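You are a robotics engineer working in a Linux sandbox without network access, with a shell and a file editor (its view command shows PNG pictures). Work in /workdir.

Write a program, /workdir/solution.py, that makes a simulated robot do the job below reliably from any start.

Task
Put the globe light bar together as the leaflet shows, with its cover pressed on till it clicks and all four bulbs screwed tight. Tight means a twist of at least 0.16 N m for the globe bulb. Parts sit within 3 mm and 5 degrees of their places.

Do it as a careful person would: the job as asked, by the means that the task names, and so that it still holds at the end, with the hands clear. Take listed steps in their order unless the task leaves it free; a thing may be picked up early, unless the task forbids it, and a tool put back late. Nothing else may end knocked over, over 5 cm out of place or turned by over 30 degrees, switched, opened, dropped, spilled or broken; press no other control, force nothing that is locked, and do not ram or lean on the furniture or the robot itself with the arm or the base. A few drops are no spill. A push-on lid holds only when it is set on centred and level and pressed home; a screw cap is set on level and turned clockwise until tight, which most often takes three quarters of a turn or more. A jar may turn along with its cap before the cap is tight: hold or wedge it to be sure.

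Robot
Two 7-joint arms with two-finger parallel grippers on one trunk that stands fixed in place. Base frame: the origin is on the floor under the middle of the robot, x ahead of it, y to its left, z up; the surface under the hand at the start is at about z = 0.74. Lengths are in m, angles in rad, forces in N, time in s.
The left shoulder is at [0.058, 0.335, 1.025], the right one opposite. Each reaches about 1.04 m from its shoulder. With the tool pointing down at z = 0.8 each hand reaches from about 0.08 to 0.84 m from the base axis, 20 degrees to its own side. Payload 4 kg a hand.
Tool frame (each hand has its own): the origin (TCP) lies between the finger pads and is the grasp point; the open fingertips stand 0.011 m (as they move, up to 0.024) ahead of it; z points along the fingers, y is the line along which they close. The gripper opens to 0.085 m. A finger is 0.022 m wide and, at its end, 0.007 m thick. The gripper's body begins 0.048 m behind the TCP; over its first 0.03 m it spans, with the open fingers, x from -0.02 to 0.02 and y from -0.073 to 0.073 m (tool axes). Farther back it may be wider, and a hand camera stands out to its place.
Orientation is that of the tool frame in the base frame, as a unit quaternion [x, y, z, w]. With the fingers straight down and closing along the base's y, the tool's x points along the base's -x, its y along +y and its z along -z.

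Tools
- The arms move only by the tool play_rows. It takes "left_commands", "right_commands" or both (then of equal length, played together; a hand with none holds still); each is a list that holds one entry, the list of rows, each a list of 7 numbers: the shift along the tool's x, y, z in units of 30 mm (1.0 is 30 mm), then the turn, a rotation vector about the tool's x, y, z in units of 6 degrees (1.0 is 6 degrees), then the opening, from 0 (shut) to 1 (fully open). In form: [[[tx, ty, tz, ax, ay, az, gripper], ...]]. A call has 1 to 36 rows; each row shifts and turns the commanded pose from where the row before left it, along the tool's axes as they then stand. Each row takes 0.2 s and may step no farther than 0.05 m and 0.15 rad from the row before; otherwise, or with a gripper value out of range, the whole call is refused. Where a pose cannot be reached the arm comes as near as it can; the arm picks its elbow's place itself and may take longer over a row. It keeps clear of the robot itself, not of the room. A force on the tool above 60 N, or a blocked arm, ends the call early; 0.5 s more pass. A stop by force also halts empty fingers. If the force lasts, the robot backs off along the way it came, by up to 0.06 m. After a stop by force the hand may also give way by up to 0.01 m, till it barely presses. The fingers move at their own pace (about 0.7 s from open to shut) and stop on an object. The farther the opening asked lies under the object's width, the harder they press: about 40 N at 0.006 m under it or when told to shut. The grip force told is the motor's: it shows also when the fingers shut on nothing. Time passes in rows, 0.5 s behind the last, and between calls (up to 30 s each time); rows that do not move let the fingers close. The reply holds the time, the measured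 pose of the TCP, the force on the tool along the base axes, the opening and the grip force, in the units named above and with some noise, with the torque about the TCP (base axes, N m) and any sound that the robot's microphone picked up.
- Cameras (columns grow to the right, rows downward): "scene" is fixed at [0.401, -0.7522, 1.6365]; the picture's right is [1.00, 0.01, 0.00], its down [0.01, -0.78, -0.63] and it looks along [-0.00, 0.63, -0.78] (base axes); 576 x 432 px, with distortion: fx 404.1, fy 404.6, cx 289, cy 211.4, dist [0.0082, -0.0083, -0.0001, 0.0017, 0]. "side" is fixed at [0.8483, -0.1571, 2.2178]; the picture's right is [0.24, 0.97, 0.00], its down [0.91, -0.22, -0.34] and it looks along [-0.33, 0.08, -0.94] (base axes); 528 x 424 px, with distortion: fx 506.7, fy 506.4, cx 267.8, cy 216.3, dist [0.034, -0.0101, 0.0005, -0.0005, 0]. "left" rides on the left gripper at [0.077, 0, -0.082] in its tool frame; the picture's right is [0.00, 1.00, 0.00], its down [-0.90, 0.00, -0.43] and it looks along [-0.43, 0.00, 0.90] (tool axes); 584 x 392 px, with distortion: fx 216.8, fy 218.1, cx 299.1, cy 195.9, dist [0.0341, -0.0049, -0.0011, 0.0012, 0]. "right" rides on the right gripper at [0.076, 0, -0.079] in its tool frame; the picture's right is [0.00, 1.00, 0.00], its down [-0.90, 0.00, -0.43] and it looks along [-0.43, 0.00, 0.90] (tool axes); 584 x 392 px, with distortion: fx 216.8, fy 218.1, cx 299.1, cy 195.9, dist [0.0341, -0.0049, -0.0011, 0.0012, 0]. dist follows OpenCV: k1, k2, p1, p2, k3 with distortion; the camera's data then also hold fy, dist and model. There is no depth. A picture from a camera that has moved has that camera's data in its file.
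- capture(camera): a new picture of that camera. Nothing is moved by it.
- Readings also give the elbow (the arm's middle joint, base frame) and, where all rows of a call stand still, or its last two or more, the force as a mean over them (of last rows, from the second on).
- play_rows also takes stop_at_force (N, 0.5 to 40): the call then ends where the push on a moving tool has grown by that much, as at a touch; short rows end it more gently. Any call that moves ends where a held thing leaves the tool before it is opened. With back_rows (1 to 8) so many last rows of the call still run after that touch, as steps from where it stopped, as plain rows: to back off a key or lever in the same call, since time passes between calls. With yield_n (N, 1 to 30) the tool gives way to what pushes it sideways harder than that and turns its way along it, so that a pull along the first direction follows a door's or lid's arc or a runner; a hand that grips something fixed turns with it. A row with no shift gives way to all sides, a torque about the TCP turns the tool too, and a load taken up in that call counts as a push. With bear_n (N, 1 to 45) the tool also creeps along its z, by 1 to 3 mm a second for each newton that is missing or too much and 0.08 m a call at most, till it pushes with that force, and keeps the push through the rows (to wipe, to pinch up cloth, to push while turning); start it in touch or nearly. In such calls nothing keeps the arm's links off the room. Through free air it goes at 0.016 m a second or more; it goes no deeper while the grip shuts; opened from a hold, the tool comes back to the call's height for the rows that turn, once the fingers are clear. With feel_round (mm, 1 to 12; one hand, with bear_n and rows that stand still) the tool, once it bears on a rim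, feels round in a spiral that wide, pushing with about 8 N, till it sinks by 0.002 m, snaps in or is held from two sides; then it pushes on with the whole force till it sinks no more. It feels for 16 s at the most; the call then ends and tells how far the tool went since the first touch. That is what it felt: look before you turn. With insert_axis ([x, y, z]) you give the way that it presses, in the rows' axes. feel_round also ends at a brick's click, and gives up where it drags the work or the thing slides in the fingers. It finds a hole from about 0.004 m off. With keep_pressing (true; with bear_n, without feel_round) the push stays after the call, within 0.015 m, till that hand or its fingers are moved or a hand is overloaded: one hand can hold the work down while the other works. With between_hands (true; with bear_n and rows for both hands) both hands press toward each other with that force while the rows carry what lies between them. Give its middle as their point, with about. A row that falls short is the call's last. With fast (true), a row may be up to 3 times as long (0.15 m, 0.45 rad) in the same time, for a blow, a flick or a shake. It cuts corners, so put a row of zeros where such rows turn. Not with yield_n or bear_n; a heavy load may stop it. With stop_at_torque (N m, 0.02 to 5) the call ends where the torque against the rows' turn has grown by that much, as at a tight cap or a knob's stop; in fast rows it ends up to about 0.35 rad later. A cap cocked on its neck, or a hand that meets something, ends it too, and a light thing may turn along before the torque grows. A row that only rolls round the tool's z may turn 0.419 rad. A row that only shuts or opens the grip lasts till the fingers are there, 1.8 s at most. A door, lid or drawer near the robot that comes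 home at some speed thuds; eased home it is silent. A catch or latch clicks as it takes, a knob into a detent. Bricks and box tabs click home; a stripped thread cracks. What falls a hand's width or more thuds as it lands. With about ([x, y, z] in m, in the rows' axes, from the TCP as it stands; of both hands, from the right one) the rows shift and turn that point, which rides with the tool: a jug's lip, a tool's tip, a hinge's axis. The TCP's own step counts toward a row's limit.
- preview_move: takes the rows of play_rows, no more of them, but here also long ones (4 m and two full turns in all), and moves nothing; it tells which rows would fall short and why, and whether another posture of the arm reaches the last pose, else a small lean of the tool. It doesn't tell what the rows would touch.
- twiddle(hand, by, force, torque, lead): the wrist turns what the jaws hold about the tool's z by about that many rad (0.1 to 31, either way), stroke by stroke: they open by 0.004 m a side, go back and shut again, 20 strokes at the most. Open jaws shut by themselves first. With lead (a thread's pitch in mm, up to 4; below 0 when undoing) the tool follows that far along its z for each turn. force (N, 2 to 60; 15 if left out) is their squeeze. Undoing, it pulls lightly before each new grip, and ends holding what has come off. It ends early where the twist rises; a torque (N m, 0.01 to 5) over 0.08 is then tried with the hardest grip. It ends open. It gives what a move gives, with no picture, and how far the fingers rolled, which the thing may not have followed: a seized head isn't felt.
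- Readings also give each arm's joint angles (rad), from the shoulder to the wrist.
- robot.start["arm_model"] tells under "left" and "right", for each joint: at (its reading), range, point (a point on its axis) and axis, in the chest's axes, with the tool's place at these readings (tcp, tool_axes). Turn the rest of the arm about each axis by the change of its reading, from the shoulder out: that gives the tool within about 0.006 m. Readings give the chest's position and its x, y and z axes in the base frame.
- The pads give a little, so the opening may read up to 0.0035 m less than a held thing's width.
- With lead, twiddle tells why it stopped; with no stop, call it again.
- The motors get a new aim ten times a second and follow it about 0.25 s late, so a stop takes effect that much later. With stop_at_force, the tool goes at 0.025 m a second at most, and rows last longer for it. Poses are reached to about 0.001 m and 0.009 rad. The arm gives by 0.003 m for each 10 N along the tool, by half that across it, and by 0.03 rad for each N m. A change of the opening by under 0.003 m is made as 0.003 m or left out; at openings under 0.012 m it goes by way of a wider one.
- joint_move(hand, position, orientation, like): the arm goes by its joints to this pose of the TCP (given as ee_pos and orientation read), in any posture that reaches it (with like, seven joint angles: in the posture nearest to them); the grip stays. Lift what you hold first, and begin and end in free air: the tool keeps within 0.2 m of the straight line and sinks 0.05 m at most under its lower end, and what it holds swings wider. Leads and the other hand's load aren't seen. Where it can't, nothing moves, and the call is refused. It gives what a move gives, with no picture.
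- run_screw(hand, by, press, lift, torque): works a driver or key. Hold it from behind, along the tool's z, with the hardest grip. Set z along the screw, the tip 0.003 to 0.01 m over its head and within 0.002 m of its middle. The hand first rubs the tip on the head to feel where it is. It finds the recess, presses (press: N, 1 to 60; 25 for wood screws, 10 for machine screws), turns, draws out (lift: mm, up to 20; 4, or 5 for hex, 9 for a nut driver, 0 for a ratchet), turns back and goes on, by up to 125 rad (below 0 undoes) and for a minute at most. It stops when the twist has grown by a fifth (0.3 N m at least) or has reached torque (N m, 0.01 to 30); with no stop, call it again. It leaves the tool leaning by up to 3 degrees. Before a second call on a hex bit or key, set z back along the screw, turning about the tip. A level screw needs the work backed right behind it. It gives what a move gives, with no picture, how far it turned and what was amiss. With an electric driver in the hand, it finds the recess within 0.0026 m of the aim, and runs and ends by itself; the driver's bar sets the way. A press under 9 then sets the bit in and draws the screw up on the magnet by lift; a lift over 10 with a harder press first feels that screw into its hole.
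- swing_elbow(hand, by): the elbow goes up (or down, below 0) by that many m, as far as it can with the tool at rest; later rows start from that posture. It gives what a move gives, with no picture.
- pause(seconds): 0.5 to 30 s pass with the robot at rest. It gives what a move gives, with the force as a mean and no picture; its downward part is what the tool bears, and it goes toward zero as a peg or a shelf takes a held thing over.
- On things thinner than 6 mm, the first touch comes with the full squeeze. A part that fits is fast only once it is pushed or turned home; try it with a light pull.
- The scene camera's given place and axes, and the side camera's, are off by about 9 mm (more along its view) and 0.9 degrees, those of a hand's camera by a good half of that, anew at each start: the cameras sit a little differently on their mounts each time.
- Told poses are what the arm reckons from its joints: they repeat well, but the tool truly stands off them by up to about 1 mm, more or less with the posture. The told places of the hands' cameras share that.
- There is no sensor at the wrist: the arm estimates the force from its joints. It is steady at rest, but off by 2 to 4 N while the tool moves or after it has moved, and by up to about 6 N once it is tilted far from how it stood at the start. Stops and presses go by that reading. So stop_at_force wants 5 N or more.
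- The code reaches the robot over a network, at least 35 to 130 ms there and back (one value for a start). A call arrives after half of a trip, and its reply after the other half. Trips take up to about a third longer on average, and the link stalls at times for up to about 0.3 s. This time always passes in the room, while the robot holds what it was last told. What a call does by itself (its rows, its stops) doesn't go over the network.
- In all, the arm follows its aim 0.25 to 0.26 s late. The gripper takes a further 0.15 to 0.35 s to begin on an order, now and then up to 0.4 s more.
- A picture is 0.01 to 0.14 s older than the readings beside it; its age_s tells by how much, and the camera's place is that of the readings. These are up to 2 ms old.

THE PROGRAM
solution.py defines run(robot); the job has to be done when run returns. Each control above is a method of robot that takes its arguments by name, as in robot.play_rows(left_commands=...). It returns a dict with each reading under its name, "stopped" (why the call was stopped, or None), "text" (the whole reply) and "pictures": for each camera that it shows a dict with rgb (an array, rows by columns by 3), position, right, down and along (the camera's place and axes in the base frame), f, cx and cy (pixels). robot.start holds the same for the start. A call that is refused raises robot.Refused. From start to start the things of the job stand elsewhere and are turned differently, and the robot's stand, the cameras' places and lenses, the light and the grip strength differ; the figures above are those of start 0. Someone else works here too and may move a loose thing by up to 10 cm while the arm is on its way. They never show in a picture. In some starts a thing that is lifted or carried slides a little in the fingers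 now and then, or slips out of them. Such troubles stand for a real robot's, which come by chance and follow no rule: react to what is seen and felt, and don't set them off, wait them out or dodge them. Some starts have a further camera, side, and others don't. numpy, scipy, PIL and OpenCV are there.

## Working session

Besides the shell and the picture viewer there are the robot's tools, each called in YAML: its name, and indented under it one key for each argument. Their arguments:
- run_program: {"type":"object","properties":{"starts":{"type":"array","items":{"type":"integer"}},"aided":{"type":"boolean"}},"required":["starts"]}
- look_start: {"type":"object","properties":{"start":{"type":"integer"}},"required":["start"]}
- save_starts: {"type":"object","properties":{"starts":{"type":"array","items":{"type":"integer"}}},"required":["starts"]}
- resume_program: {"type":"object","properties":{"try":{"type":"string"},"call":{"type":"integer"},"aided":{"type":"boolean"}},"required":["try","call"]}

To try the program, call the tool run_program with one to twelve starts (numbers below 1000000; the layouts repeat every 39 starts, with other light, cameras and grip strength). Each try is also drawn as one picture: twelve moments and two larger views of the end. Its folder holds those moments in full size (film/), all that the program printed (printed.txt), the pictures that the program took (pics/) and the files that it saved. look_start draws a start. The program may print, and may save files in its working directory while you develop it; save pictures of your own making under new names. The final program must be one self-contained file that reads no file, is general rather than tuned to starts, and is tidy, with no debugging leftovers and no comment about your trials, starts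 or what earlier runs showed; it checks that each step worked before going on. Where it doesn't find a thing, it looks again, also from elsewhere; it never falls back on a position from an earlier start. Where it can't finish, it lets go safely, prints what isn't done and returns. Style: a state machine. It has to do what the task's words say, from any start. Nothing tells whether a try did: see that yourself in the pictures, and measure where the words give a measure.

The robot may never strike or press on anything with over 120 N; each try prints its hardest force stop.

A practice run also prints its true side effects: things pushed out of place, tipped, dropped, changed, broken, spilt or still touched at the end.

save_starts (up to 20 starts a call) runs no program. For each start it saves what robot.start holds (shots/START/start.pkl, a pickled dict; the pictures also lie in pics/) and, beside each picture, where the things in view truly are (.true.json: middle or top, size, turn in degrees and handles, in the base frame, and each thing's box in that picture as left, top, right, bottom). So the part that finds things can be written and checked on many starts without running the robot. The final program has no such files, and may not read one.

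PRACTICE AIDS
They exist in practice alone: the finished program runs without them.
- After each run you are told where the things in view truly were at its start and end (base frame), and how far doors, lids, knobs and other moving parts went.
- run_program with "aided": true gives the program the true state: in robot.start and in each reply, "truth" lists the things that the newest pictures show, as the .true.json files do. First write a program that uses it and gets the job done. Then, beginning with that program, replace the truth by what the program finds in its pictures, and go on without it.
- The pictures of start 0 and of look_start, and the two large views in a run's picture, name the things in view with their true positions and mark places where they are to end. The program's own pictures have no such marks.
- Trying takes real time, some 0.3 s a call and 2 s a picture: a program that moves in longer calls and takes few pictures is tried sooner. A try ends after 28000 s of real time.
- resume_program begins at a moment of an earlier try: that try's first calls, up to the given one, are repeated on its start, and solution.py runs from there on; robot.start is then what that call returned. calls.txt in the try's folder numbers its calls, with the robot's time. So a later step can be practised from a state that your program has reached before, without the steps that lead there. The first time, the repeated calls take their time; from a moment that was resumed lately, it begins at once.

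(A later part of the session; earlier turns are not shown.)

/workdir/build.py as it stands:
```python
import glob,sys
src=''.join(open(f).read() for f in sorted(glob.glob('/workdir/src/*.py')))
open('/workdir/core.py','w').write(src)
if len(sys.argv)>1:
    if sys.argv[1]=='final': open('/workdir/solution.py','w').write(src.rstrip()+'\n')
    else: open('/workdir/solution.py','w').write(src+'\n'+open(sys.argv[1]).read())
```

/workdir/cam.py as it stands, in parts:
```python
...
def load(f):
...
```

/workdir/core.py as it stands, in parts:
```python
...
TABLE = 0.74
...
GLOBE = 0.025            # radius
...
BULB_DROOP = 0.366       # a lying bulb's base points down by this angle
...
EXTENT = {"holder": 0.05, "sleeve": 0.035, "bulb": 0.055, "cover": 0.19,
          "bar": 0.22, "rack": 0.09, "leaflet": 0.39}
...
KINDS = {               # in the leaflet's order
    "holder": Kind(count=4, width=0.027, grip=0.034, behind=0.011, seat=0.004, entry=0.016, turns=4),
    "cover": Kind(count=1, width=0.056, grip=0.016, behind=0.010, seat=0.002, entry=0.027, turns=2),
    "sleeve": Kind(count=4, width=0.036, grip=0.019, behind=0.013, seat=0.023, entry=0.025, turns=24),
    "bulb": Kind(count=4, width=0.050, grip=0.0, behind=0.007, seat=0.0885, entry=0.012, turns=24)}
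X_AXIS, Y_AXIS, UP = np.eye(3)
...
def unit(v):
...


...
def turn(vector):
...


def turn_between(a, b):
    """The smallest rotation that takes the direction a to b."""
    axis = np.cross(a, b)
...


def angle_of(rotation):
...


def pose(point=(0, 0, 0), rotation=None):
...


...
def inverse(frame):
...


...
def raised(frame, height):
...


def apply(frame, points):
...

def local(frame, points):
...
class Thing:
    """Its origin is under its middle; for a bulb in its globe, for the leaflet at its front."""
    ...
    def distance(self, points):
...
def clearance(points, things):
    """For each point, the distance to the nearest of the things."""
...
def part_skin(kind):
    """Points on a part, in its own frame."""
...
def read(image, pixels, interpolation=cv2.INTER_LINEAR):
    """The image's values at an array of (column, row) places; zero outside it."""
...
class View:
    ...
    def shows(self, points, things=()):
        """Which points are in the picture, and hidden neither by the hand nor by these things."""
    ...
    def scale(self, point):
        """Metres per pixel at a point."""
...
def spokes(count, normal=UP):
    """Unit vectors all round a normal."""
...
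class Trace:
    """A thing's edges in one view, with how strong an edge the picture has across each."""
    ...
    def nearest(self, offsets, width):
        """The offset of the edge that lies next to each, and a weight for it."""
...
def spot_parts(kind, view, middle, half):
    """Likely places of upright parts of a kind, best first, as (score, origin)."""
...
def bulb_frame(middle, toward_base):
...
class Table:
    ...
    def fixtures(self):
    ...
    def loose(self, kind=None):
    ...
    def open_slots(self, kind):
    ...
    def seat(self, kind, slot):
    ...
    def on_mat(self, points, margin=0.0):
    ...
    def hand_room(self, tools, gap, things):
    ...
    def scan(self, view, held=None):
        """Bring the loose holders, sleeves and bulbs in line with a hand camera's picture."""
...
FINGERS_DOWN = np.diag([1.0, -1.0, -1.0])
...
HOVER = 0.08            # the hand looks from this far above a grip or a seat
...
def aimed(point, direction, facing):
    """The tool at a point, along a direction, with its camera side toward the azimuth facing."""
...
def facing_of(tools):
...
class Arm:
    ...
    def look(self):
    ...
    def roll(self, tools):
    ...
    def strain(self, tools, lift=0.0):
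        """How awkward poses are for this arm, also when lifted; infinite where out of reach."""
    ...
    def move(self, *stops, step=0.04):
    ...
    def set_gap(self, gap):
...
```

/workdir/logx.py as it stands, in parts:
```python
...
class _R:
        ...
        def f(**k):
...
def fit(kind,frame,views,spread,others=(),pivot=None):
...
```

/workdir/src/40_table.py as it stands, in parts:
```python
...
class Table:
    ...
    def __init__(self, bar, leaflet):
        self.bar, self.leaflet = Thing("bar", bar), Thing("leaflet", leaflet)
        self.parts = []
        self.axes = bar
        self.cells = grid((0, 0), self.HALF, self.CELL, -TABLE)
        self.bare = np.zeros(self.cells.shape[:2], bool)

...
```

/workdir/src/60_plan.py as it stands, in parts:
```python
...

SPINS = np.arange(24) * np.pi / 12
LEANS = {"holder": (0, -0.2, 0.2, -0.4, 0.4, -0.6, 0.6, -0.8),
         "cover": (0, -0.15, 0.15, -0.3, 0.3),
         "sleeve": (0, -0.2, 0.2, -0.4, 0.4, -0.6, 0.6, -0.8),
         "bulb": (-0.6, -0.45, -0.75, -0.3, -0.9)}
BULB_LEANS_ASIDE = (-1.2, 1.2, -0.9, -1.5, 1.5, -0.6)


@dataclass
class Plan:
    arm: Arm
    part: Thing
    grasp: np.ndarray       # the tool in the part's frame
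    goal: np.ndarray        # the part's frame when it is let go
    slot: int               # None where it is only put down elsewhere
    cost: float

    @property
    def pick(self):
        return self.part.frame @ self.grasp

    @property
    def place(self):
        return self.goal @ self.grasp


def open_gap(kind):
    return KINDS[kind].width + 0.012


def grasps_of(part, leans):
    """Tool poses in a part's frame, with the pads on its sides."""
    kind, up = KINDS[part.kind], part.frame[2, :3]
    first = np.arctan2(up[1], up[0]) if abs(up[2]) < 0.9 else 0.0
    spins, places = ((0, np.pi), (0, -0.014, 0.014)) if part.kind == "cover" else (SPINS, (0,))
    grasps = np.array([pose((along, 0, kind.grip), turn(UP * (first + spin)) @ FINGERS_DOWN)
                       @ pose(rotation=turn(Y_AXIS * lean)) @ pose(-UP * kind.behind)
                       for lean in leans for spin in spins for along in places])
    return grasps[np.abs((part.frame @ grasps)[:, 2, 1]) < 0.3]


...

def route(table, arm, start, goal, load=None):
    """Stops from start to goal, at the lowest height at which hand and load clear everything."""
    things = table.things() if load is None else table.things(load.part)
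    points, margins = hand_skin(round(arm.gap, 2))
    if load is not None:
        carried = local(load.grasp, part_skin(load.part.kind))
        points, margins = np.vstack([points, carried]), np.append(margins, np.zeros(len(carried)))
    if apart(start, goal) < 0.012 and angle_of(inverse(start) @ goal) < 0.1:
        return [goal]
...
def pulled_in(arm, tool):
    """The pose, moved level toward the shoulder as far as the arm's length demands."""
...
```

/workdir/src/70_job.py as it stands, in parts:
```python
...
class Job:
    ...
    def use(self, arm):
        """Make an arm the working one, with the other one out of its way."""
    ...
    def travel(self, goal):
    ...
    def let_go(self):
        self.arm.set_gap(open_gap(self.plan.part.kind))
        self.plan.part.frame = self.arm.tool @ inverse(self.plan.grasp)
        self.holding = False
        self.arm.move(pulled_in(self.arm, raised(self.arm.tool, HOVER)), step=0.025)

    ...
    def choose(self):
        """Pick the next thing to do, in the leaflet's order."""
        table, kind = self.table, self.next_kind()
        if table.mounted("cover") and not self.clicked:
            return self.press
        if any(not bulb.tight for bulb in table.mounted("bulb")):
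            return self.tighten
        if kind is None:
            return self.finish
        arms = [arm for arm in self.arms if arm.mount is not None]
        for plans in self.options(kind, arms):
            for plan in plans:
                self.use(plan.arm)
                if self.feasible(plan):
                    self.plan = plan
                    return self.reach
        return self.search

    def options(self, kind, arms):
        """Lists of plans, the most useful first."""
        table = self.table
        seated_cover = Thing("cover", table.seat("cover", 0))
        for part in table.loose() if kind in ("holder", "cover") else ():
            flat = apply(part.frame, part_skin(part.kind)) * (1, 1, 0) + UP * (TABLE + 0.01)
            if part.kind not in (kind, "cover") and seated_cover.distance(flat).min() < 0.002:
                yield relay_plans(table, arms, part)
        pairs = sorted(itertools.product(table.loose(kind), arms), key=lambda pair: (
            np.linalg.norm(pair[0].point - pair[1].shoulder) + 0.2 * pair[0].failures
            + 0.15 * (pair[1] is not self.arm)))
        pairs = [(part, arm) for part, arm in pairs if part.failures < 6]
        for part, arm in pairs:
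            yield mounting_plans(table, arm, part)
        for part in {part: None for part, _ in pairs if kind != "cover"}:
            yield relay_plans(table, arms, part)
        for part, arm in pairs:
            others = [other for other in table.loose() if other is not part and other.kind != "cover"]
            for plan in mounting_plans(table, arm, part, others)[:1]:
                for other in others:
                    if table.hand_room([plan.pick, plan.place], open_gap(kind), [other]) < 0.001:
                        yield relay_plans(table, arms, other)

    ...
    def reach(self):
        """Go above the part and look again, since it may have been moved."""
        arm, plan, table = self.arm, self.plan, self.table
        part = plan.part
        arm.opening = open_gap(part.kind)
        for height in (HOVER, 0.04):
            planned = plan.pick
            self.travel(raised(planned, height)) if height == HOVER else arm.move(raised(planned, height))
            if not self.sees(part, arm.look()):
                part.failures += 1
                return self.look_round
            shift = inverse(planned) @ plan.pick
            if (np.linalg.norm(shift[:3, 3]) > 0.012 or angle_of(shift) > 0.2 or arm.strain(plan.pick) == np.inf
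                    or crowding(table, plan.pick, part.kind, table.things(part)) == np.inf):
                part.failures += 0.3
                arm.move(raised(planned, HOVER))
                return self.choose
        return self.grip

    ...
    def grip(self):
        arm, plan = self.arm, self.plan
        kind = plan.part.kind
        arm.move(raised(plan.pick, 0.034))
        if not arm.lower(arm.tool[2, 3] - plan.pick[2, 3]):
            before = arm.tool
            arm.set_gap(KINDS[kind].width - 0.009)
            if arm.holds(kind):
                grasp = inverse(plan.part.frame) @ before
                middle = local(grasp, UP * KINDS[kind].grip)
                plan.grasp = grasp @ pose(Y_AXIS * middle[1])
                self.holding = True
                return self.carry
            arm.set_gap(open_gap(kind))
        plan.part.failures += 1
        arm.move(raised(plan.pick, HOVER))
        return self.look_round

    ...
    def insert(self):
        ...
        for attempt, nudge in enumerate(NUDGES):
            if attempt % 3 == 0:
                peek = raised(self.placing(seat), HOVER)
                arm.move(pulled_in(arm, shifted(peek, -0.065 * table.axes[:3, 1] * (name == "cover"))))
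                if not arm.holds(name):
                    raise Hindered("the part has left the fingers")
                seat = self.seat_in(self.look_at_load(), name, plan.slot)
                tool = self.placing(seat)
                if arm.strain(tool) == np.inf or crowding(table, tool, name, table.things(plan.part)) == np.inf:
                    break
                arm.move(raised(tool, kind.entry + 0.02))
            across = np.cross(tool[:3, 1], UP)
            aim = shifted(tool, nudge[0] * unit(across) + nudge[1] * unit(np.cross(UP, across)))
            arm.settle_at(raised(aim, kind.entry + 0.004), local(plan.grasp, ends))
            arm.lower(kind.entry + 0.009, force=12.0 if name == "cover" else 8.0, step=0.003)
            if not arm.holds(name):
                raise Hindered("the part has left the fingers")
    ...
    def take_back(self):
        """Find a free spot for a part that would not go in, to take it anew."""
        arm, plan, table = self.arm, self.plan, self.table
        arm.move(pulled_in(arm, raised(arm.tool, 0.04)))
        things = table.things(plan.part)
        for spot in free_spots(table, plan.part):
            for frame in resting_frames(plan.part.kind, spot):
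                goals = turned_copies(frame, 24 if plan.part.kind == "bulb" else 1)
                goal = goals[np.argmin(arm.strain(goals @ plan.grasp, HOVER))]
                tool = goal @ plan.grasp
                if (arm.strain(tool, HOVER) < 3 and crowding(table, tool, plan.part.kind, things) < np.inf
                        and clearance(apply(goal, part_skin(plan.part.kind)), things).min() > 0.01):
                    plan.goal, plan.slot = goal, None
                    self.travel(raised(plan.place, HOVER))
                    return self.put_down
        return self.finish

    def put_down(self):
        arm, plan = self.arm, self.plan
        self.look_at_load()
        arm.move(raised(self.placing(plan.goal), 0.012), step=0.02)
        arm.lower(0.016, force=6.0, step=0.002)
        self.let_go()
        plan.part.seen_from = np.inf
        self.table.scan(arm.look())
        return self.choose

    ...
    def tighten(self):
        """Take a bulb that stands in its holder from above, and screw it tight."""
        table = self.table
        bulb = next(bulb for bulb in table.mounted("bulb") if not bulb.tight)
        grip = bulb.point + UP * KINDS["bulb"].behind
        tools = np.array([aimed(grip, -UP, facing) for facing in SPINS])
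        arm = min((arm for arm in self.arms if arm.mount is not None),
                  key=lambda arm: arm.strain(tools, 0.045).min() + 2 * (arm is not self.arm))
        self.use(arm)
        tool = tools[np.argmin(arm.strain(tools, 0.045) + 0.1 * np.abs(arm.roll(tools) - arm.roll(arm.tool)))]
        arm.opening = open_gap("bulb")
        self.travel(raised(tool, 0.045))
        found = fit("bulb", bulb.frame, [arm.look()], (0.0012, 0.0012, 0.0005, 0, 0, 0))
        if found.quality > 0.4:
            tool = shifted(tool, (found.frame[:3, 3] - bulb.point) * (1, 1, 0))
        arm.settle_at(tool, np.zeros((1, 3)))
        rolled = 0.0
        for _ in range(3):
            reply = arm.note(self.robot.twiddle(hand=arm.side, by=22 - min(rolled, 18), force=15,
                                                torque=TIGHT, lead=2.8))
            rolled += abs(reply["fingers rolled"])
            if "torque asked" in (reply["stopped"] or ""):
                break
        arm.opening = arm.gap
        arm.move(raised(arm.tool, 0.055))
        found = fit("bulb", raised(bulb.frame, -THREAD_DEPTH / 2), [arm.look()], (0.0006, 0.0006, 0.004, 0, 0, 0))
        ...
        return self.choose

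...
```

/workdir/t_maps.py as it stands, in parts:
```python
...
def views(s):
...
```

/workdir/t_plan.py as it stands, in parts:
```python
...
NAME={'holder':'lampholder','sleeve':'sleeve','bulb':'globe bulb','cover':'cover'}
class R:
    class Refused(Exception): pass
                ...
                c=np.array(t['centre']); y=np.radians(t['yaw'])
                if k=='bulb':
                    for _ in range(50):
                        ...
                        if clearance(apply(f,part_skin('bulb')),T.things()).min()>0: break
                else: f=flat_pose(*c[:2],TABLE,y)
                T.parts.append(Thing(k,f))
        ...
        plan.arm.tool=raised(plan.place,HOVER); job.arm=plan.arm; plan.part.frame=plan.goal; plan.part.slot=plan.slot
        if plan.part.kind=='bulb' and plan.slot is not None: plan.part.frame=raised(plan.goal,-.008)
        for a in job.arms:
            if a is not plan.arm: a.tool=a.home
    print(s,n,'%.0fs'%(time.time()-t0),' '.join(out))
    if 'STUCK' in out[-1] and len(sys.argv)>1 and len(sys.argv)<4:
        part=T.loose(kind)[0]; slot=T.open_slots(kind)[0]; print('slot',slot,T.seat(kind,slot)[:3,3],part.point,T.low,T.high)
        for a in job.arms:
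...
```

```bash
cd /workdir && python3 - <<'E'
s=open('src/60_plan.py').read()
a=s.index('SPINS = '); b=s.index('def route(')
s=s[:a]+'''SPINS = np.arange(24) * np.pi / 12
LEANS = {"holder": (0, -0.2, 0.2, -0.4, 0.4, -0.6, 0.6, -0.8),
         "cover": (0, -0.15, 0.15, -0.3, 0.3),
         "sleeve": (0, -0.2, 0.2, -0.4, 0.4, -0.6, 0.6, -0.8),
         "bulb": (-0.6, -0.45, -0.75, -0.3, -0.9)}
WIDE, NARROW = 0.012, 0.006     # by how much the fingers open beyond a part's width


@dataclass
class Plan:
    arm: Arm
    part: Thing
    grasp: np.ndarray       # the tool in the part's frame
    goal: np.ndarray        # the part's frame when it is let go
    slot: int               # None where it is only put down elsewhere
    cost: float

    @property
    def pick(self):
        return self.part.frame @ self.grasp

    @property
    def place(self):
        return self.goal @ self.grasp


def grasps_of(part):
    """Tool poses in a part's frame from which it can be mounted, the pads on its sides."""
    kind, up = KINDS[part.kind], part.frame[2, :3]
    first = np.arctan2(up[1], up[0]) if abs(up[2]) < 0.9 else 0.0
    spins, places = SPINS, [(0, 0)]
    if part.kind == "cover":
        spins, places = (0, np.pi), itertools.product((0, -0.012, 0.012, -0.024, 0.024), (0, 0.005))
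    grasps = np.array([pose((along, 0, kind.grip + higher), turn(UP * (first + spin)) @ FINGERS_DOWN)
                       @ pose(rotation=turn(Y_AXIS * lean)) @ pose(-UP * kind.behind)
                       for along, higher in places for lean in LEANS[part.kind] for spin in spins])
    tools = part.frame @ grasps
    return grasps[(np.abs(tools[:, 2, 1]) < 0.3) & (tools[:, 2, 2] < -0.4)]


def any_grasps_of(part):
    """Grasps that do for moving a part: a globe can be taken from any side but its neck's."""
    if part.kind != "bulb":
        return grasps_of(part)
    tools = np.array([aimed(part.point, -UP, facing) @ pose(rotation=turn(Y_AXIS * lean)) @ pose(-UP * behind)
                      for behind in (0.007, 0.014) for lean in (0, -0.3, 0.3, -0.6, 0.6) for facing in SPINS])
    grasps = inverse(part.frame) @ tools
    return grasps[(np.abs(grasps[:, 2, 1]) < 0.57) & (grasps[:, 2, 2] < 0.6)]


def turned_copies(frame, count):
    """The frame in that many turns about the vertical through its origin."""
    return np.array([pose(frame[:3, 3], turn(UP * 2 * np.pi * k / count) @ frame[:3, :3])
                     for k in range(count)])


def crowding(table, tool, kind, things):
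    """The cost of how near the hand comes to things on its way down, and the opening to use."""
    near = [thing for thing in things
            if np.linalg.norm(thing.point - tool[:3, 3]) < EXTENT[thing.kind] + 0.3]
    way = [tool, raised(tool, 0.025), raised(tool, HOVER)]
    for gap, penalty in ((KINDS[kind].width + WIDE, 0), (KINDS[kind].width + NARROW, 2)):
        room = table.hand_room(way, gap, near)
        if room > 0.0025 - 0.001 * penalty:
            return penalty + 0.006 / np.clip(room, 0.002, 0.012), gap
        if room < -0.003:
            break
    return np.inf, gap


def plans_for(table, arm, part, grasps, goals, slot=None, ignore=(), most=5):
    """The best ways for an arm to take a part to one of these goal frames."""
    things = table.things(part, *ignore)
    picks, places = part.frame @ grasps, goals[:, None] @ grasps
    held_at = apply_each(grasps, UP * KINDS[part.kind].behind) - UP * KINDS[part.kind].grip
    cost = (arm.strain(picks, HOVER) + arm.strain(places, HOVER) + 60 * np.linalg.norm(held_at, axis=1)
            + 0.1 * np.abs(arm.roll(picks) - arm.roll(arm.tool))
            + 0.1 * np.abs(arm.roll(places) - arm.roll(picks)))
    crowded, plans = {}, []
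    for index in np.argsort(cost, axis=None):
        g, k = np.unravel_index(index, cost.shape)
        total = cost[g, k]
        if total == np.inf or (len(plans) >= most and total + 1 > plans[most - 1].cost):
            break
        for tool in (picks[k], places[g, k]):
            key = (np.round(tool, 3) + 0.0).tobytes()
            if key not in crowded and total < np.inf:
                crowded[key] = crowding(table, tool, part.kind, things)[0]
            total += crowded.get(key, 0)
        if total < np.inf:
            plans = sorted(plans + [Plan(arm, part, grasps[k], goals[g], slot, total)],
                           key=lambda plan: plan.cost)
    return plans[:most]


def mounting_plans(table, arm, part, ignore=()):
    """Ways to put a part into the open slot that lies nearest to the arm and can be served."""
    seats = {slot: table.seat(part.kind, slot) for slot in table.open_slots(part.kind)}
    for slot in sorted(seats, key=lambda slot: np.linalg.norm(seats[slot][:3, 3] - arm.shoulder)):
        goals = turned_copies(seats[slot], KINDS[part.kind].turns)
        plans = plans_for(table, arm, part, grasps_of(part), goals, slot, ignore)
        if plans:
            return plans
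    return []


def free_spots(table, part, arm):
    """Places on the bare mat with room all round, those handiest for the arm first."""
    spots = apply(table.axes, table.cells[::2, ::2][table.bare[::2, ::2]]) + UP * 0.002
    spots = spots[table.on_mat(spots, 0.06) & (local(table.axes, spots)[:, 1] < 0.2)]
    room = np.min([thing.distance(spots) - 0.02 * (thing.kind in ("bar", "leaflet"))
                   for thing in table.things(part)], 0)
    reach = np.linalg.norm((spots - arm.shoulder)[:, :2], axis=1)
    worth = (np.minimum(room, 0.085) - 0.15 * np.maximum(np.abs(reach - 0.47) - 0.1, 0)
             - 0.02 * np.linalg.norm(spots - part.point, axis=1))
    chosen = []
    for k in np.argsort(-worth):
        if room[k] > 0.04 and all(np.linalg.norm(spots[k] - spot) > 0.06 for spot in chosen):
            chosen.append(spots[k])
    return [np.array([*spot[:2], TABLE]) for spot in chosen]


def resting_frames(part, spot, arm):
    """How a part may be left at a spot: upright, or a bulb with its base away from the arm."""
    if part.kind != "bulb":
        return turned_copies(pose(spot), 24)
    frames = turned_copies(pose(spot + UP * GLOBE, part.frame[:3, :3]), 16)
    return frames[unit(frames[:, :2, 2]) @ unit((arm.shoulder - spot)[:2]) > 0.3]


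def relay_plans(table, arms, part):
    """Ways to put a part down where the arm that is best placed for an open slot can take it."""
    seats = [table.seat(part.kind, slot)[:3, 3] for slot in table.open_slots(part.kind)]
    server = min(arms, key=lambda arm: 0.15 * np.linalg.norm(part.point - arm.shoulder) + min(
        max(np.linalg.norm(seat - arm.shoulder), 0.68) for seat in seats))
    arms = [arm for arm in arms if can_take(table, arm, part, table.things(part))]
    for spot in free_spots(table, part, server)[:20] if arms else ():
        goals = resting_frames(part, spot, server)
        goals = goals[[clearance(apply(goal, part_skin(part.kind)), table.things(part)).min() > 0.02
                       for goal in goals]]
        plans = [plan for arm in arms for plan in plans_for(table, arm, part, any_grasps_of(part), goals)]
        if plans:
            return sorted(plans, key=lambda plan: plan.cost)
    return []


def can_take(table, arm, part, things):
    picks = part.frame @ any_grasps_of(part)
    return any(crowding(table, pick, part.kind, things)[0] < 4
               for pick in picks[arm.strain(picks, HOVER) < np.inf])


def in_the_way(table, arms, part):
    """Whether a part lies where the cover goes, or will be shut in once the bar is filled."""
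    if table.bar.distance(part.point) > 0.1:
        return False
    flat = apply(part.frame, part_skin(part.kind)) * (1, 1, 0) + UP * (TABLE + 0.01)
    if Thing("cover", table.seat("cover", 0)).distance(flat).min() < 0.002:
        return True
    kinds = list(KINDS)[:list(KINDS).index(part.kind) + 1]
    filled = [Thing(kind, table.seat(kind, slot)) for kind in kinds for slot in range(KINDS[kind].count)]
    return not any(can_take(table, arm, part, table.fixtures() + filled) for arm in arms)


'''+s[b:]
s=s.replace("apply_each(grasps, UP * KINDS[part.kind].behind)","(grasps @ pose(UP * KINDS[part.kind].behind))[:, :3, 3]")
open('src/60_plan.py','w').write(s)

s=open('src/70_job.py').read()
a=s.index('        seated_cover = Thing('); b=s.index('        pairs = sorted(')
s=s[:a]+'''        for part in table.loose() if kind in ("holder", "cover") else ():
            if part.kind in ("sleeve", "bulb") and part.failures < 6 and in_the_way(table, arms, part):
                yield relay_plans(table, arms, part)
'''+s[b:]
s=s.replace('''            + 0.15 * (pair[1] is not self.arm)))''','''            + 0.15 * (pair[1] is not self.arm) + 3 * min(table.bar.distance(pair[0].point), 0.08)))''')
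s=s.replace("table.hand_room([plan.pick, plan.place], open_gap(kind), [other]) < 0.001","any(crowding(table, tool, kind, [other])[0] > 4 for tool in (plan.pick, plan.place))")
s=s.replace("        self.arm.set_gap(open_gap(self.plan.part.kind))\n","        self.arm.set_gap(KINDS[self.plan.part.kind].width + NARROW + 0.001)\n")
s=s.replace("        arm.opening = open_gap(part.kind)\n","        arm.opening = KINDS[part.kind].width + WIDE\n")
s=s.replace('''            if (np.linalg.norm(shift[:3, 3]) > 0.012 or angle_of(shift) > 0.2 or arm.strain(plan.pick) == np.inf
                    or crowding(table, plan.pick, part.kind, table.things(part)) == np.inf):''','''            cost, arm.opening = crowding(table, plan.pick, part.kind, table.things(part))
            if np.linalg.norm(shift[:3, 3]) > 0.012 or angle_of(shift) > 0.2 or cost == np.inf:''')
s=s.replace("            arm.set_gap(open_gap(kind))\n","            arm.set_gap(opening)\n").replace("            before = arm.tool\n","            before, opening = arm.tool, arm.opening\n")
s=s.replace("crowding(table, tool, name, table.things(plan.part)) == np.inf","table.hand_room([tool], arm.gap + NARROW, table.things(plan.part)) < -0.001")
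a=s.index('        things = table.things(plan.part)\n        for spot in free_spots'); b=s.index('    def put_down')
s=s[:a]+'''        things, kind = table.things(plan.part), plan.part.kind
        for spot in free_spots(table, plan.part, arm):
            goals = turned_copies(pose(spot), 24)
            if kind == "bulb":
                lying = turn(plan.grasp[:3, 1] * -1.2) @ plan.grasp[:3, :3]
                goals = turned_copies(pose(spot + UP * GLOBE, lying_frame(plan.grasp)), 24)
            for goal in goals[np.argsort(arm.strain(goals @ plan.grasp, HOVER))[:8]]:
                tool = goal @ plan.grasp
                if (arm.strain(tool, HOVER) + crowding(table, tool, kind, things)[0] < np.inf
                        and clearance(apply(goal, part_skin(kind)), things).min() > 0.01):
                    plan.goal, plan.slot = goal, None
                    self.travel(raised(plan.place, HOVER))
                    return self.put_down
        return self.finish

'''+s[b:]
s=s.replace('''                lying = turn(plan.grasp[:3, 1] * -1.2) @ plan.grasp[:3, :3]
                goals = turned_copies(pose(spot + UP * GLOBE, lying_frame(plan.grasp)), 24)
''','''                away = unit(plan.grasp[:3, 2] * (1, 1, 0))
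                lying = turn_between(away * np.cos(BULB_DROOP) - UP * np.sin(BULB_DROOP), -UP)
                goals = turned_copies(pose(spot + UP * GLOBE, lying), 24)
''')
s=s.replace('''        arm.opening = open_gap("bulb")
        self.travel(raised(tool, 0.045))''','''        arm.opening = KINDS["bulb"].width + 0.018
        self.travel(pulled_in(arm, raised(tool, 0.05)))''')
s=s.replace("arm.strain(tools, 0.045)","arm.strain(tools)").replace("arm.move(raised(arm.tool, 0.055))","arm.move(pulled_in(arm, raised(arm.tool, 0.055)))")
s=s.replace('''        plan.part.seen_from = np.inf
        self.table.scan(arm.look())''','''        plan.part.seen_from = np.inf
        plan.part.failures += 0.7
        self.table.scan(arm.look())''')
open('src/70_job.py','w').write(s)
E
python3 build.py logx.py
cat > t_bulbs.py <<'E'
from t_maps import *
from tab import things
B=pickle.load(open('bars.pkl','rb')); out={}
for s in range(39):
    V=list(views(s).values()); F,K,L=B[s]; out[s]=[]
    for t in things(s):
        if 'globe bulb' not in t['name']: continue
        c=np.array(t['centre']); droop=np.radians(90-t['tilt']); G=[]
        for v in V:
            if not v.shows(c[None],[Thing('leaflet',L)])[0]: continue
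            sp=[p for sc,p in spot_parts('bulb',v,c,.04) if sc>.5]
            if sp: G.append((v,sp[0]))
        A=np.arange(72)*np.pi/36; W=np.column_stack([np.cos(A)*np.cos(droop),np.sin(A)*np.cos(droop),-np.sin(droop)+0*A]); S=np.zeros(72)
        for v,p in G:
            p=fit('bulb',bulb_frame(p,unit(p-v.eye)),[v],(.002,.002,0,0,0,0)).frame[:3,3]
            for k,w in enumerate(W):
                tr=Trace('bulb',bulb_frame(p,w),v,(),3); m=tr.points[:,2]<-.022
                if m.any(): S[k]+=(tr.nearest(np.zeros(len(m)),1.2)[1][m]-.25).sum()/v.scale(p)*.002
        w=W[S.argmax()]; out[s].append(bulb_frame(np.array([*(c-.0135*w)[:2],.765]),w))
pickle.dump(out,open('bulbs.pkl','wb'))
E
python3 t_bulbs.py
python3 - <<'E'
s=open('/workdir/t_plan.py').read()
a=s.index("                if k=='bulb':"); b=s.index("                else: f=flat_pose")
s=s[:a]+"                if k=='bulb': f=min(BU[s],key=lambda f:np.linalg.norm(f[:3,3]-c))\n"+s[b:]
s=s.replace("class R:","BU=pickle.load(open('bulbs.pkl','rb'))\nclass R:")
s=s[:s.index("    if 'STUCK' in out[-1]")]
s=s.replace("if plan.part.kind=='bulb' and plan.slot is not None: plan.part.frame=raised(plan.goal,-.008)","""if plan.part.kind=='bulb' and plan.slot is not None:
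            plan.part.frame=raised(plan.goal,-.008); tl=np.array([aimed(plan.goal[:3,3]+UP*.007,-UP,f) for f in SPINS])
            if min(a.strain(tl).min() for a in job.arms)==np.inf: out.append('NOTWIST')
        elif plan.part.kind=='bulb':
            plan.part.frame=bulb_frame(plan.goal[:3,3],-unit(plan.goal[:3,2]*(1,1,0))*.934-UP*.358)
        plan.part.failures+=.7""")
open('/workdir/t_plan.py','w').write(s)
E
timeout 500 python3 t_plan.py
```

```text
0 13 3s rH2 rH2 rH2 lH2 lC2 lS1 lS1 rS1 lS1 lB10 rB3 lB*1 lB4 STUCK bulb[[0.07, -0.05]]
1 13 1s rH1 rH2 lH2 lH1 lC1 lS1 lS1 rS1 rS3 rB4 rB8 lB4 lB8
2 13 1s rB*1 rH2 rH2 rH1 lH2 rC1 rS1 lS1 lS1 rS2 rB4 rB3 lB4 lB4
3 13 1s rB*2 rH1 rH1 rH2 rH3 rC1 rS1 rS1 rS4 rS4 rB6 rB3 rB4 rB*2 rB3
4 13 2s rS*2 rH1 rH4 rH2 lH2 lC2 lS1 lS1 rS1 rS1 rB3 rB10 rB*1 rB3 lB*2 lB4
5 13 1s lB*1 lB*2 lH2 lH2 lH3 lH8 lC2 lS1 lS2 lS2 lS4 rB7 lB3 lB4 rB*2 rB4
6 13 1s rH1 lH2 lH1 rH1 rC1 rS1 rS1 lS2 lS1 lB8 lB5 lB4 rB9
7 13 2s rS*2 lB*2 lH1 lH5 lH3 rH4 rC1 lS1 lS2 rS1 rS3 rB4 lB4 lB3 rB*3 rB4
8 13 1s rB*1 rH1 rH3 lH2 lH2 lC2 lS1 lS1 lS2 rS1 rB3 lB4 lB4 rB*4 rB4
9 13 1s rH1 rH2 lH1 lH2 lC1 lS1 lS1 lS2 rS1 rB5 rB3 rB3 lB4
10 13 1s rH2 rH2 lH2 lH5 rC2 rS1 rS1 lS1 rS1 rB4 lB5 lB5 rB*2 rB3
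11 13 1s rB*2 rH1 rH2 rH4 lH1 lC2 lS1 lS1 rS1 rS2 rB3 lB4 lB*2 lB4 rB*2 rB4
12 13 2s rH2 rH2 rH4 lH2 lC1 lS2 lS1 lS2 lS5 lB3 lB4 rB4 rB*1 rB3
13 13 2s rH2 rH2 rH2 lH1 lC1 lS2 rS1 rS1 lS1 lB5 rB4 lB*3 lB4 STUCK bulb[[0.32, 0.13]]
14 13 1s rH2 rH2 lH2 lH4 lC1 lS1 lS1 rS1 rS3 rB3 lB4 lB5 rB9
15 13 1s rH2 rH2 rH2 lH2 lC1 rS1 rS1 rS2 rS3 rB4 rB4 lB4 lB*1 lB4
16 13 2s rH2 rH1 lH2 rH3 rC1 rS1 rS1 lS1 lS2 lB4 lB8 rB*3 rB3 rB*2 rB4
17 13 1s lB*1 lH2 rH2 rH2 lH2 lC3 lS1 lS2 lS2 rS1 rB4 lB4 lB3 rB*2 rB4
18 13 1s rH2 rH2 lH2 lH2 lC2 lS1 lS1 rS1 rS1 lB3 lB*2 lB4 rB*2 rB4 rB*1 rB3
19 13 1s rH2 rH2 rH1 lH1 lC2 lS1 lS1 lS1 lS1 lB5 lB4 rB5 rB4
20 13 1s lB*2 lB*2 lH2 lH2 rH2 lH6 lC3 lS1 lS2 rS1 rS2 rB4 lB4 lB3 lB4
21 13 1s rH1 rH2 lH2 lH2 lC1 lS1 lS1 rS1 rS1 lB3 lB3 rB3 rB3
22 13 1s rH1 rH2 rH4 lH2 lC1 lS1 rS1 rS1 lS1 lB3 lB3 rB9 rB*1 rB4
23 13 1s lB*1 lH1 lH2 rH2 rH2 rC1 rS1 rS1 lS1 lS1 lB5 lB5 rB4 lB3
24 13 2s rB*2 rH1 rH2 lH1 lH4 lC3 lS1 lS2 rS1 rS1 lB3 rB3 lB*2 lB3 rB*2 rB4
25 13 1s rH1 rH2 rH2 lH3 lC1 lS1 lS1 rS1 rS3 lB4 lB3 lB9 rB3
26 13 1s lB*2 rB*4 rH2 rH2 rH4 rH5 rC2 rS1 lS1 lS3 rS3 rB4 rB3 lB4 lB4
27 13 1s lB*1 rB*2 rH2 rH2 lH2 lH2 rC2 lS1 lS1 rS2 rS3 rB3 rB4 lB3 STUCK bulb[[-0.3, 0.24]]
28 13 1s rH2 rH2 lH1 lH1 lC1 lS1 rS1 rS2 lS1 lB5 lB3 rB3 rB5
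29 13 1s rH2 rH3 rH2 rH4 rC1 rS1 rS1 rS2 lS3 lB3 rB8 rB3 lB4
30 13 1s rH2 lH2 lH3 rH4 rC1 rS1 rS1 lS1 lS2 lB4 rB4 rB9 rB*1 rB4
31 13 1s lB*3 lH2 lH2 lH1 rH2 rC2 rS2 rS1 lS1 lS2 lB5 rB4 rB4 lB*1 lB4
32 13 4s rH1 rH1 lH2 lH4 lC2 lS1 lS2 lS3 rS4 rB3 rB*4 rB4 lB*2 lB3 STUCK bulb[[-0.06, 0.06]]
33 13 1s lB*1 lH1 lH2 rH1 rH2 rC2 rS1 rS1 rS2 rS3 rB9 lB4 lB3 rB*2 rB3
34 13 1s rH2 rH2 lH1 lH1 lC1 rS1 rS2 lS1 lS2 lB4 rB4 rB3 lB*2 lB4
35 13 1s rH1 lH2 lH2 lH2 lC1 lS1 lS1 rS1 rS4 lB4 lB*2 lB4 rB*2 rB4 rB*1 rB4
36 13 1s lB*1 lH1 lH2 rH2 rH2 rC1 rS1 rS1 lS1 lS1 lB4 lB3 rB4 rB4
37 13 1s lH1 lH2 lH2 rH2 rC1 rS1 rS1 lS2 lS1 lB4 lB4 rB6 rB5
38 13 1s rH2 rH2 lH1 lH2 lC1 lS1 lS2 rS1 rS1 rB9 lB8 lB4 rB9
```

```bash
cd /workdir && cat >> t_plan.py <<'E'
    if 'STUCK' in out[-1] and len(sys.argv)>1:
        part=T.loose(kind)[0]; print('  base dir in bar frame',(-part.frame[:3,2]@F[:3,:3]).round(2),'at',local(F,part.point).round(3),'leaf',local(L,part.point).round(3),'open',T.open_slots(kind),'inway',in_the_way(T,job.arms,part))
        for a in job.arms:
            P=part.frame@any_grasps_of(part); st=a.strain(P,HOVER); P=P[st<9]
            if not len(P): continue
            r=[T.hand_room([p],.056,T.things(part)) for p in P]; p=P[np.argmax(r)]
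            print('  ',a.side,len(P),'best room %.1f'%(max(r)*1e3),'facing',np.degrees(facing_of(p)).round(),'z',p[:3,2].round(2),{t.kind+str(t.slot):round(1000*T.hand_room([p],.056,[t])) for t in T.things(part) if T.hand_room([p],.056,[t])<min(.003,T.hand_room([p],.056,[]))},'none %.1f'%(1e3*T.hand_room([p],.056,[])),can_take(T,a,part,T.things(part)))
E
python3 t_plan.py 0 13 27 32
```

```text
0 13 3s rH2 rH2 rH2 lH2 lC2 lS1 lS1 rS1 lS1 lB10 rB3 lB*1 lB4 STUCK bulb[[0.07, -0.05]]
  base dir in bar frame [ 0.92 -0.17 -0.36] at [ 0.074 -0.05   0.025] leaf [ 0.036 -0.235  0.025] open [2] inway True
   right 80 best room -3.9 facing 75.0 z [-0. -0. -1.] {'barNone': -1, 'cover0': -4, 'bulb3': 3} none 19.1 False
   left 60 best room -3.9 facing 75.0 z [-0. -0. -1.] {'barNone': -1, 'cover0': -4, 'bulb3': 3} none 19.1 False
13 13 2s rH2 rH2 rH2 lH1 lC1 lS2 rS1 rS1 lS1 lB5 rB4 lB*3 lB4 STUCK bulb[[0.32, 0.13]]
  base dir in bar frame [-0.9   0.25 -0.36] at [0.317 0.132 0.025] leaf [0.35  0.013 0.025] open [2] inway False
   right 98 best room 0.7 facing -135.0 z [ 0.21  0.21 -0.96] {'rackNone': 1} none 16.1 False
27 13 1s lB*1 rB*2 rH2 rH2 lH2 lH2 rC2 lS1 lS1 rS2 rS3 rB3 rB4 lB3 STUCK bulb[[-0.3, 0.24]]
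  base dir in bar frame [-0.93  0.01 -0.36] at [-0.302  0.241  0.025] leaf [-0.307  0.076  0.025] open [1] inway False
32 13 3s rH1 rH1 lH2 lH4 lC2 lS1 lS2 lS3 rS4 rB3 rB*4 rB4 lB*2 lB3 STUCK bulb[[-0.06, 0.06]]
  base dir in bar frame [ 0.9  -0.25 -0.36] at [-0.06   0.057  0.025] leaf [ 0.009 -0.163  0.025] open [1] inway True
   right 36 best room -2.1 facing 45.0 z [ 0.21  0.21 -0.96] {'barNone': 2, 'sleeve1': 1, 'cover0': -2, 'bulb2': 2} none 16.1 False
   left 56 best room -2.1 facing 45.0 z [ 0.21  0.21 -0.96] {'barNone': 2, 'sleeve1': 1, 'cover0': -2, 'bulb2': 2} none 16.1 False
```

```bash
cd /workdir && python3 - <<'E'
s=open('src/60_plan.py').read()
a=s.index('    tools = np.array([aimed(part.point, -UP, facing) @'); b=s.index('def turned_copies')
s=s[:a]+'''    grasps = inverse(part.frame) @ pose(part.point) @ globe_grasps()
    return grasps[(np.abs(grasps[:, 2, 1]) < 0.57) & (grasps[:, 2, 2] < 0.6)]


@functools.lru_cache(maxsize=None)
def globe_grasps():
    """Tool poses round a globe at the origin, from above and aslant, deep and shallow."""
    directions = [-UP] + [way * np.sin(tilt) - UP * np.cos(tilt)
                          for tilt in (0.25, 0.5, 0.75) for way in spokes(8)]
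    tools = np.array([aimed(-behind * direction, direction, facing)
                      for behind in (0.007, 0.014) for direction in directions for facing in SPINS])
    return tools[np.abs(tools[:, 2, 1]) < 0.45]


'''+s[b:]
s=s.replace('''        room = table.hand_room(way, gap, near)
''','''        room = table.hand_room(way, gap, near) + table.slack
''')
s=s.replace('''    return any(crowding(table, pick, part.kind, things)[0] < 4
               for pick in picks[arm.strain(picks, HOVER) < np.inf])''','''    return any(crowding(table, pick, part.kind, things)[0] < np.inf
               for pick in picks[arm.strain(picks, HOVER) < np.inf])''')
open('src/60_plan.py','w').write(s)
s=open('src/40_table.py').read()
s=s.replace('''        self.axes = bar
''','''        self.slack = 0.0        # by how much the hand's margin may shrink where nothing else will do
        self.axes = bar
''')
open('src/40_table.py','w').write(s)
s=open('src/70_job.py').read()
s=s.replace('''        for plans in self.options(kind, arms):
            for plan in plans:
''','''        for table.slack in (0.0, 0.003):
            for plan in itertools.chain.from_iterable(self.options(kind, arms)):
''')
s=s.replace("[other])[0] > 4 for","[other])[0] == np.inf for")
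open('src/70_job.py','w').write(s)
E
python3 build.py logx.py; python3 t_plan.py 0 13 27 32 26 31
```

```text
0 13 2s rB*2 rH2 rH2 rH2 lH2 lC1 lS1 lS1 rS1 lS1 lB10 rB3 rB4 lB*1 lB4
13 13 2s rH2 rH2 rH2 lH1 lC1 lS2 rS1 rS1 lS1 lB5 rB4 rB*2 rB4 lB*4 lB4
27 13 1s lB*1 lH1 lH2 rH2 rH2 rC1 lS1 lS1 rS2 rS3 rB3 lB3 lB10 lB*4 lB4
32 13 2s lB*3 lH2 rH1 rH1 rH9 rC1 lS1 lS1 lS3 rS4 rB3 lB3 lB*2 lB4 rB*3 rB4
26 13 1s lB*2 rB*2 rH2 rH2 rH4 rH5 rC2 rS1 lS1 lS3 rS3 rB4 rB3 lB4 lB4
31 13 3s rH2 rH1 lH2 lH2 lC2 lS1 lS2 rS2 rS1 rB4 rB4 rB*3 rB3 lB*1 lB4
```

run_program:
  starts: [1]

```text
start 1: the program ran to its end; ended at 899 s after 367 calls; force stops 0; side effects: none; picture: runs/014_start1/film.png
truly, at the start (base frame, m): porcelain lampholder middle [0.538, 0.249, 0.762], turned 47.0 degrees; brass sleeve middle [0.439, 0.297, 0.753], turned -90.0 degrees; porcelain lampholder middle [0.446, 0.359, 0.762], turned 121.0 degrees; brass sleeve middle [0.713, 0.301, 0.753], turned 88.0 degrees; porcelain lampholder middle [0.465, -0.288, 0.762], turned -98.0 degrees; brass sleeve middle [0.81, -0.233, 0.753], turned 51.0 degrees; porcelain lampholder middle [0.345, -0.129, 0.762], turned 99.0 degrees; brass sleeve middle [0.668, -0.199, 0.753], turned -13.0 degrees; chrome cover middle [0.437, -0.033, 0.75], turned 90.0 degrees; globe bulb middle [0.468, 0.471, 0.76], turned 118.0 degrees; globe bulb middle [0.667, 0.112, 0.76], turned -16.0 degrees; globe bulb middle [0.569, -0.308, 0.76], turned 73.0 degrees; globe bulb middle [0.471, -0.418, 0.76], turned -36.0 degrees; light bar leaflet middle [0.84, 0.04, 0.873], turned -95.0 degrees
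truly, at the end (base frame, m): porcelain lampholder middle [0.538, 0.142, 0.766], turned 89.0 degrees; brass sleeve middle [0.538, 0.142, 0.776], turned -105.0 degrees; porcelain lampholder middle [0.538, 0.047, 0.766], turned 90.0 degrees; brass sleeve middle [0.538, 0.048, 0.776], turned 59.0 degrees; porcelain lampholder middle [0.538, -0.048, 0.766], turned -90.0 degrees; brass sleeve middle [0.538, -0.048, 0.776], turned 65.0 degrees; porcelain lampholder middle [0.538, -0.143, 0.766], turned 89.0 degrees; brass sleeve middle [0.538, -0.143, 0.776], turned 5.0 degrees; chrome cover middle [0.538, 0.0, 0.753], turned 90.0 degrees; globe bulb middle [0.538, 0.142, 0.807], turned 106.0 degrees; globe bulb middle [0.538, 0.047, 0.807], turned -136.0 degrees; globe bulb middle [0.538, -0.048, 0.807], turned 132.0 degrees; globe bulb middle [0.538, -0.143, 0.807], turned -62.0 degrees
tight? 18.552 -0.00719880051484989 0.21071961492994537
tight? 18.71 -0.007290960228569343 0.6457151923966581
tight? 18.483 -0.007319287308862332 0.5930707481370288
tight? 18.937 -0.006904837490451454 0.27106255863015566
Done.
calls 367 real 1026
```

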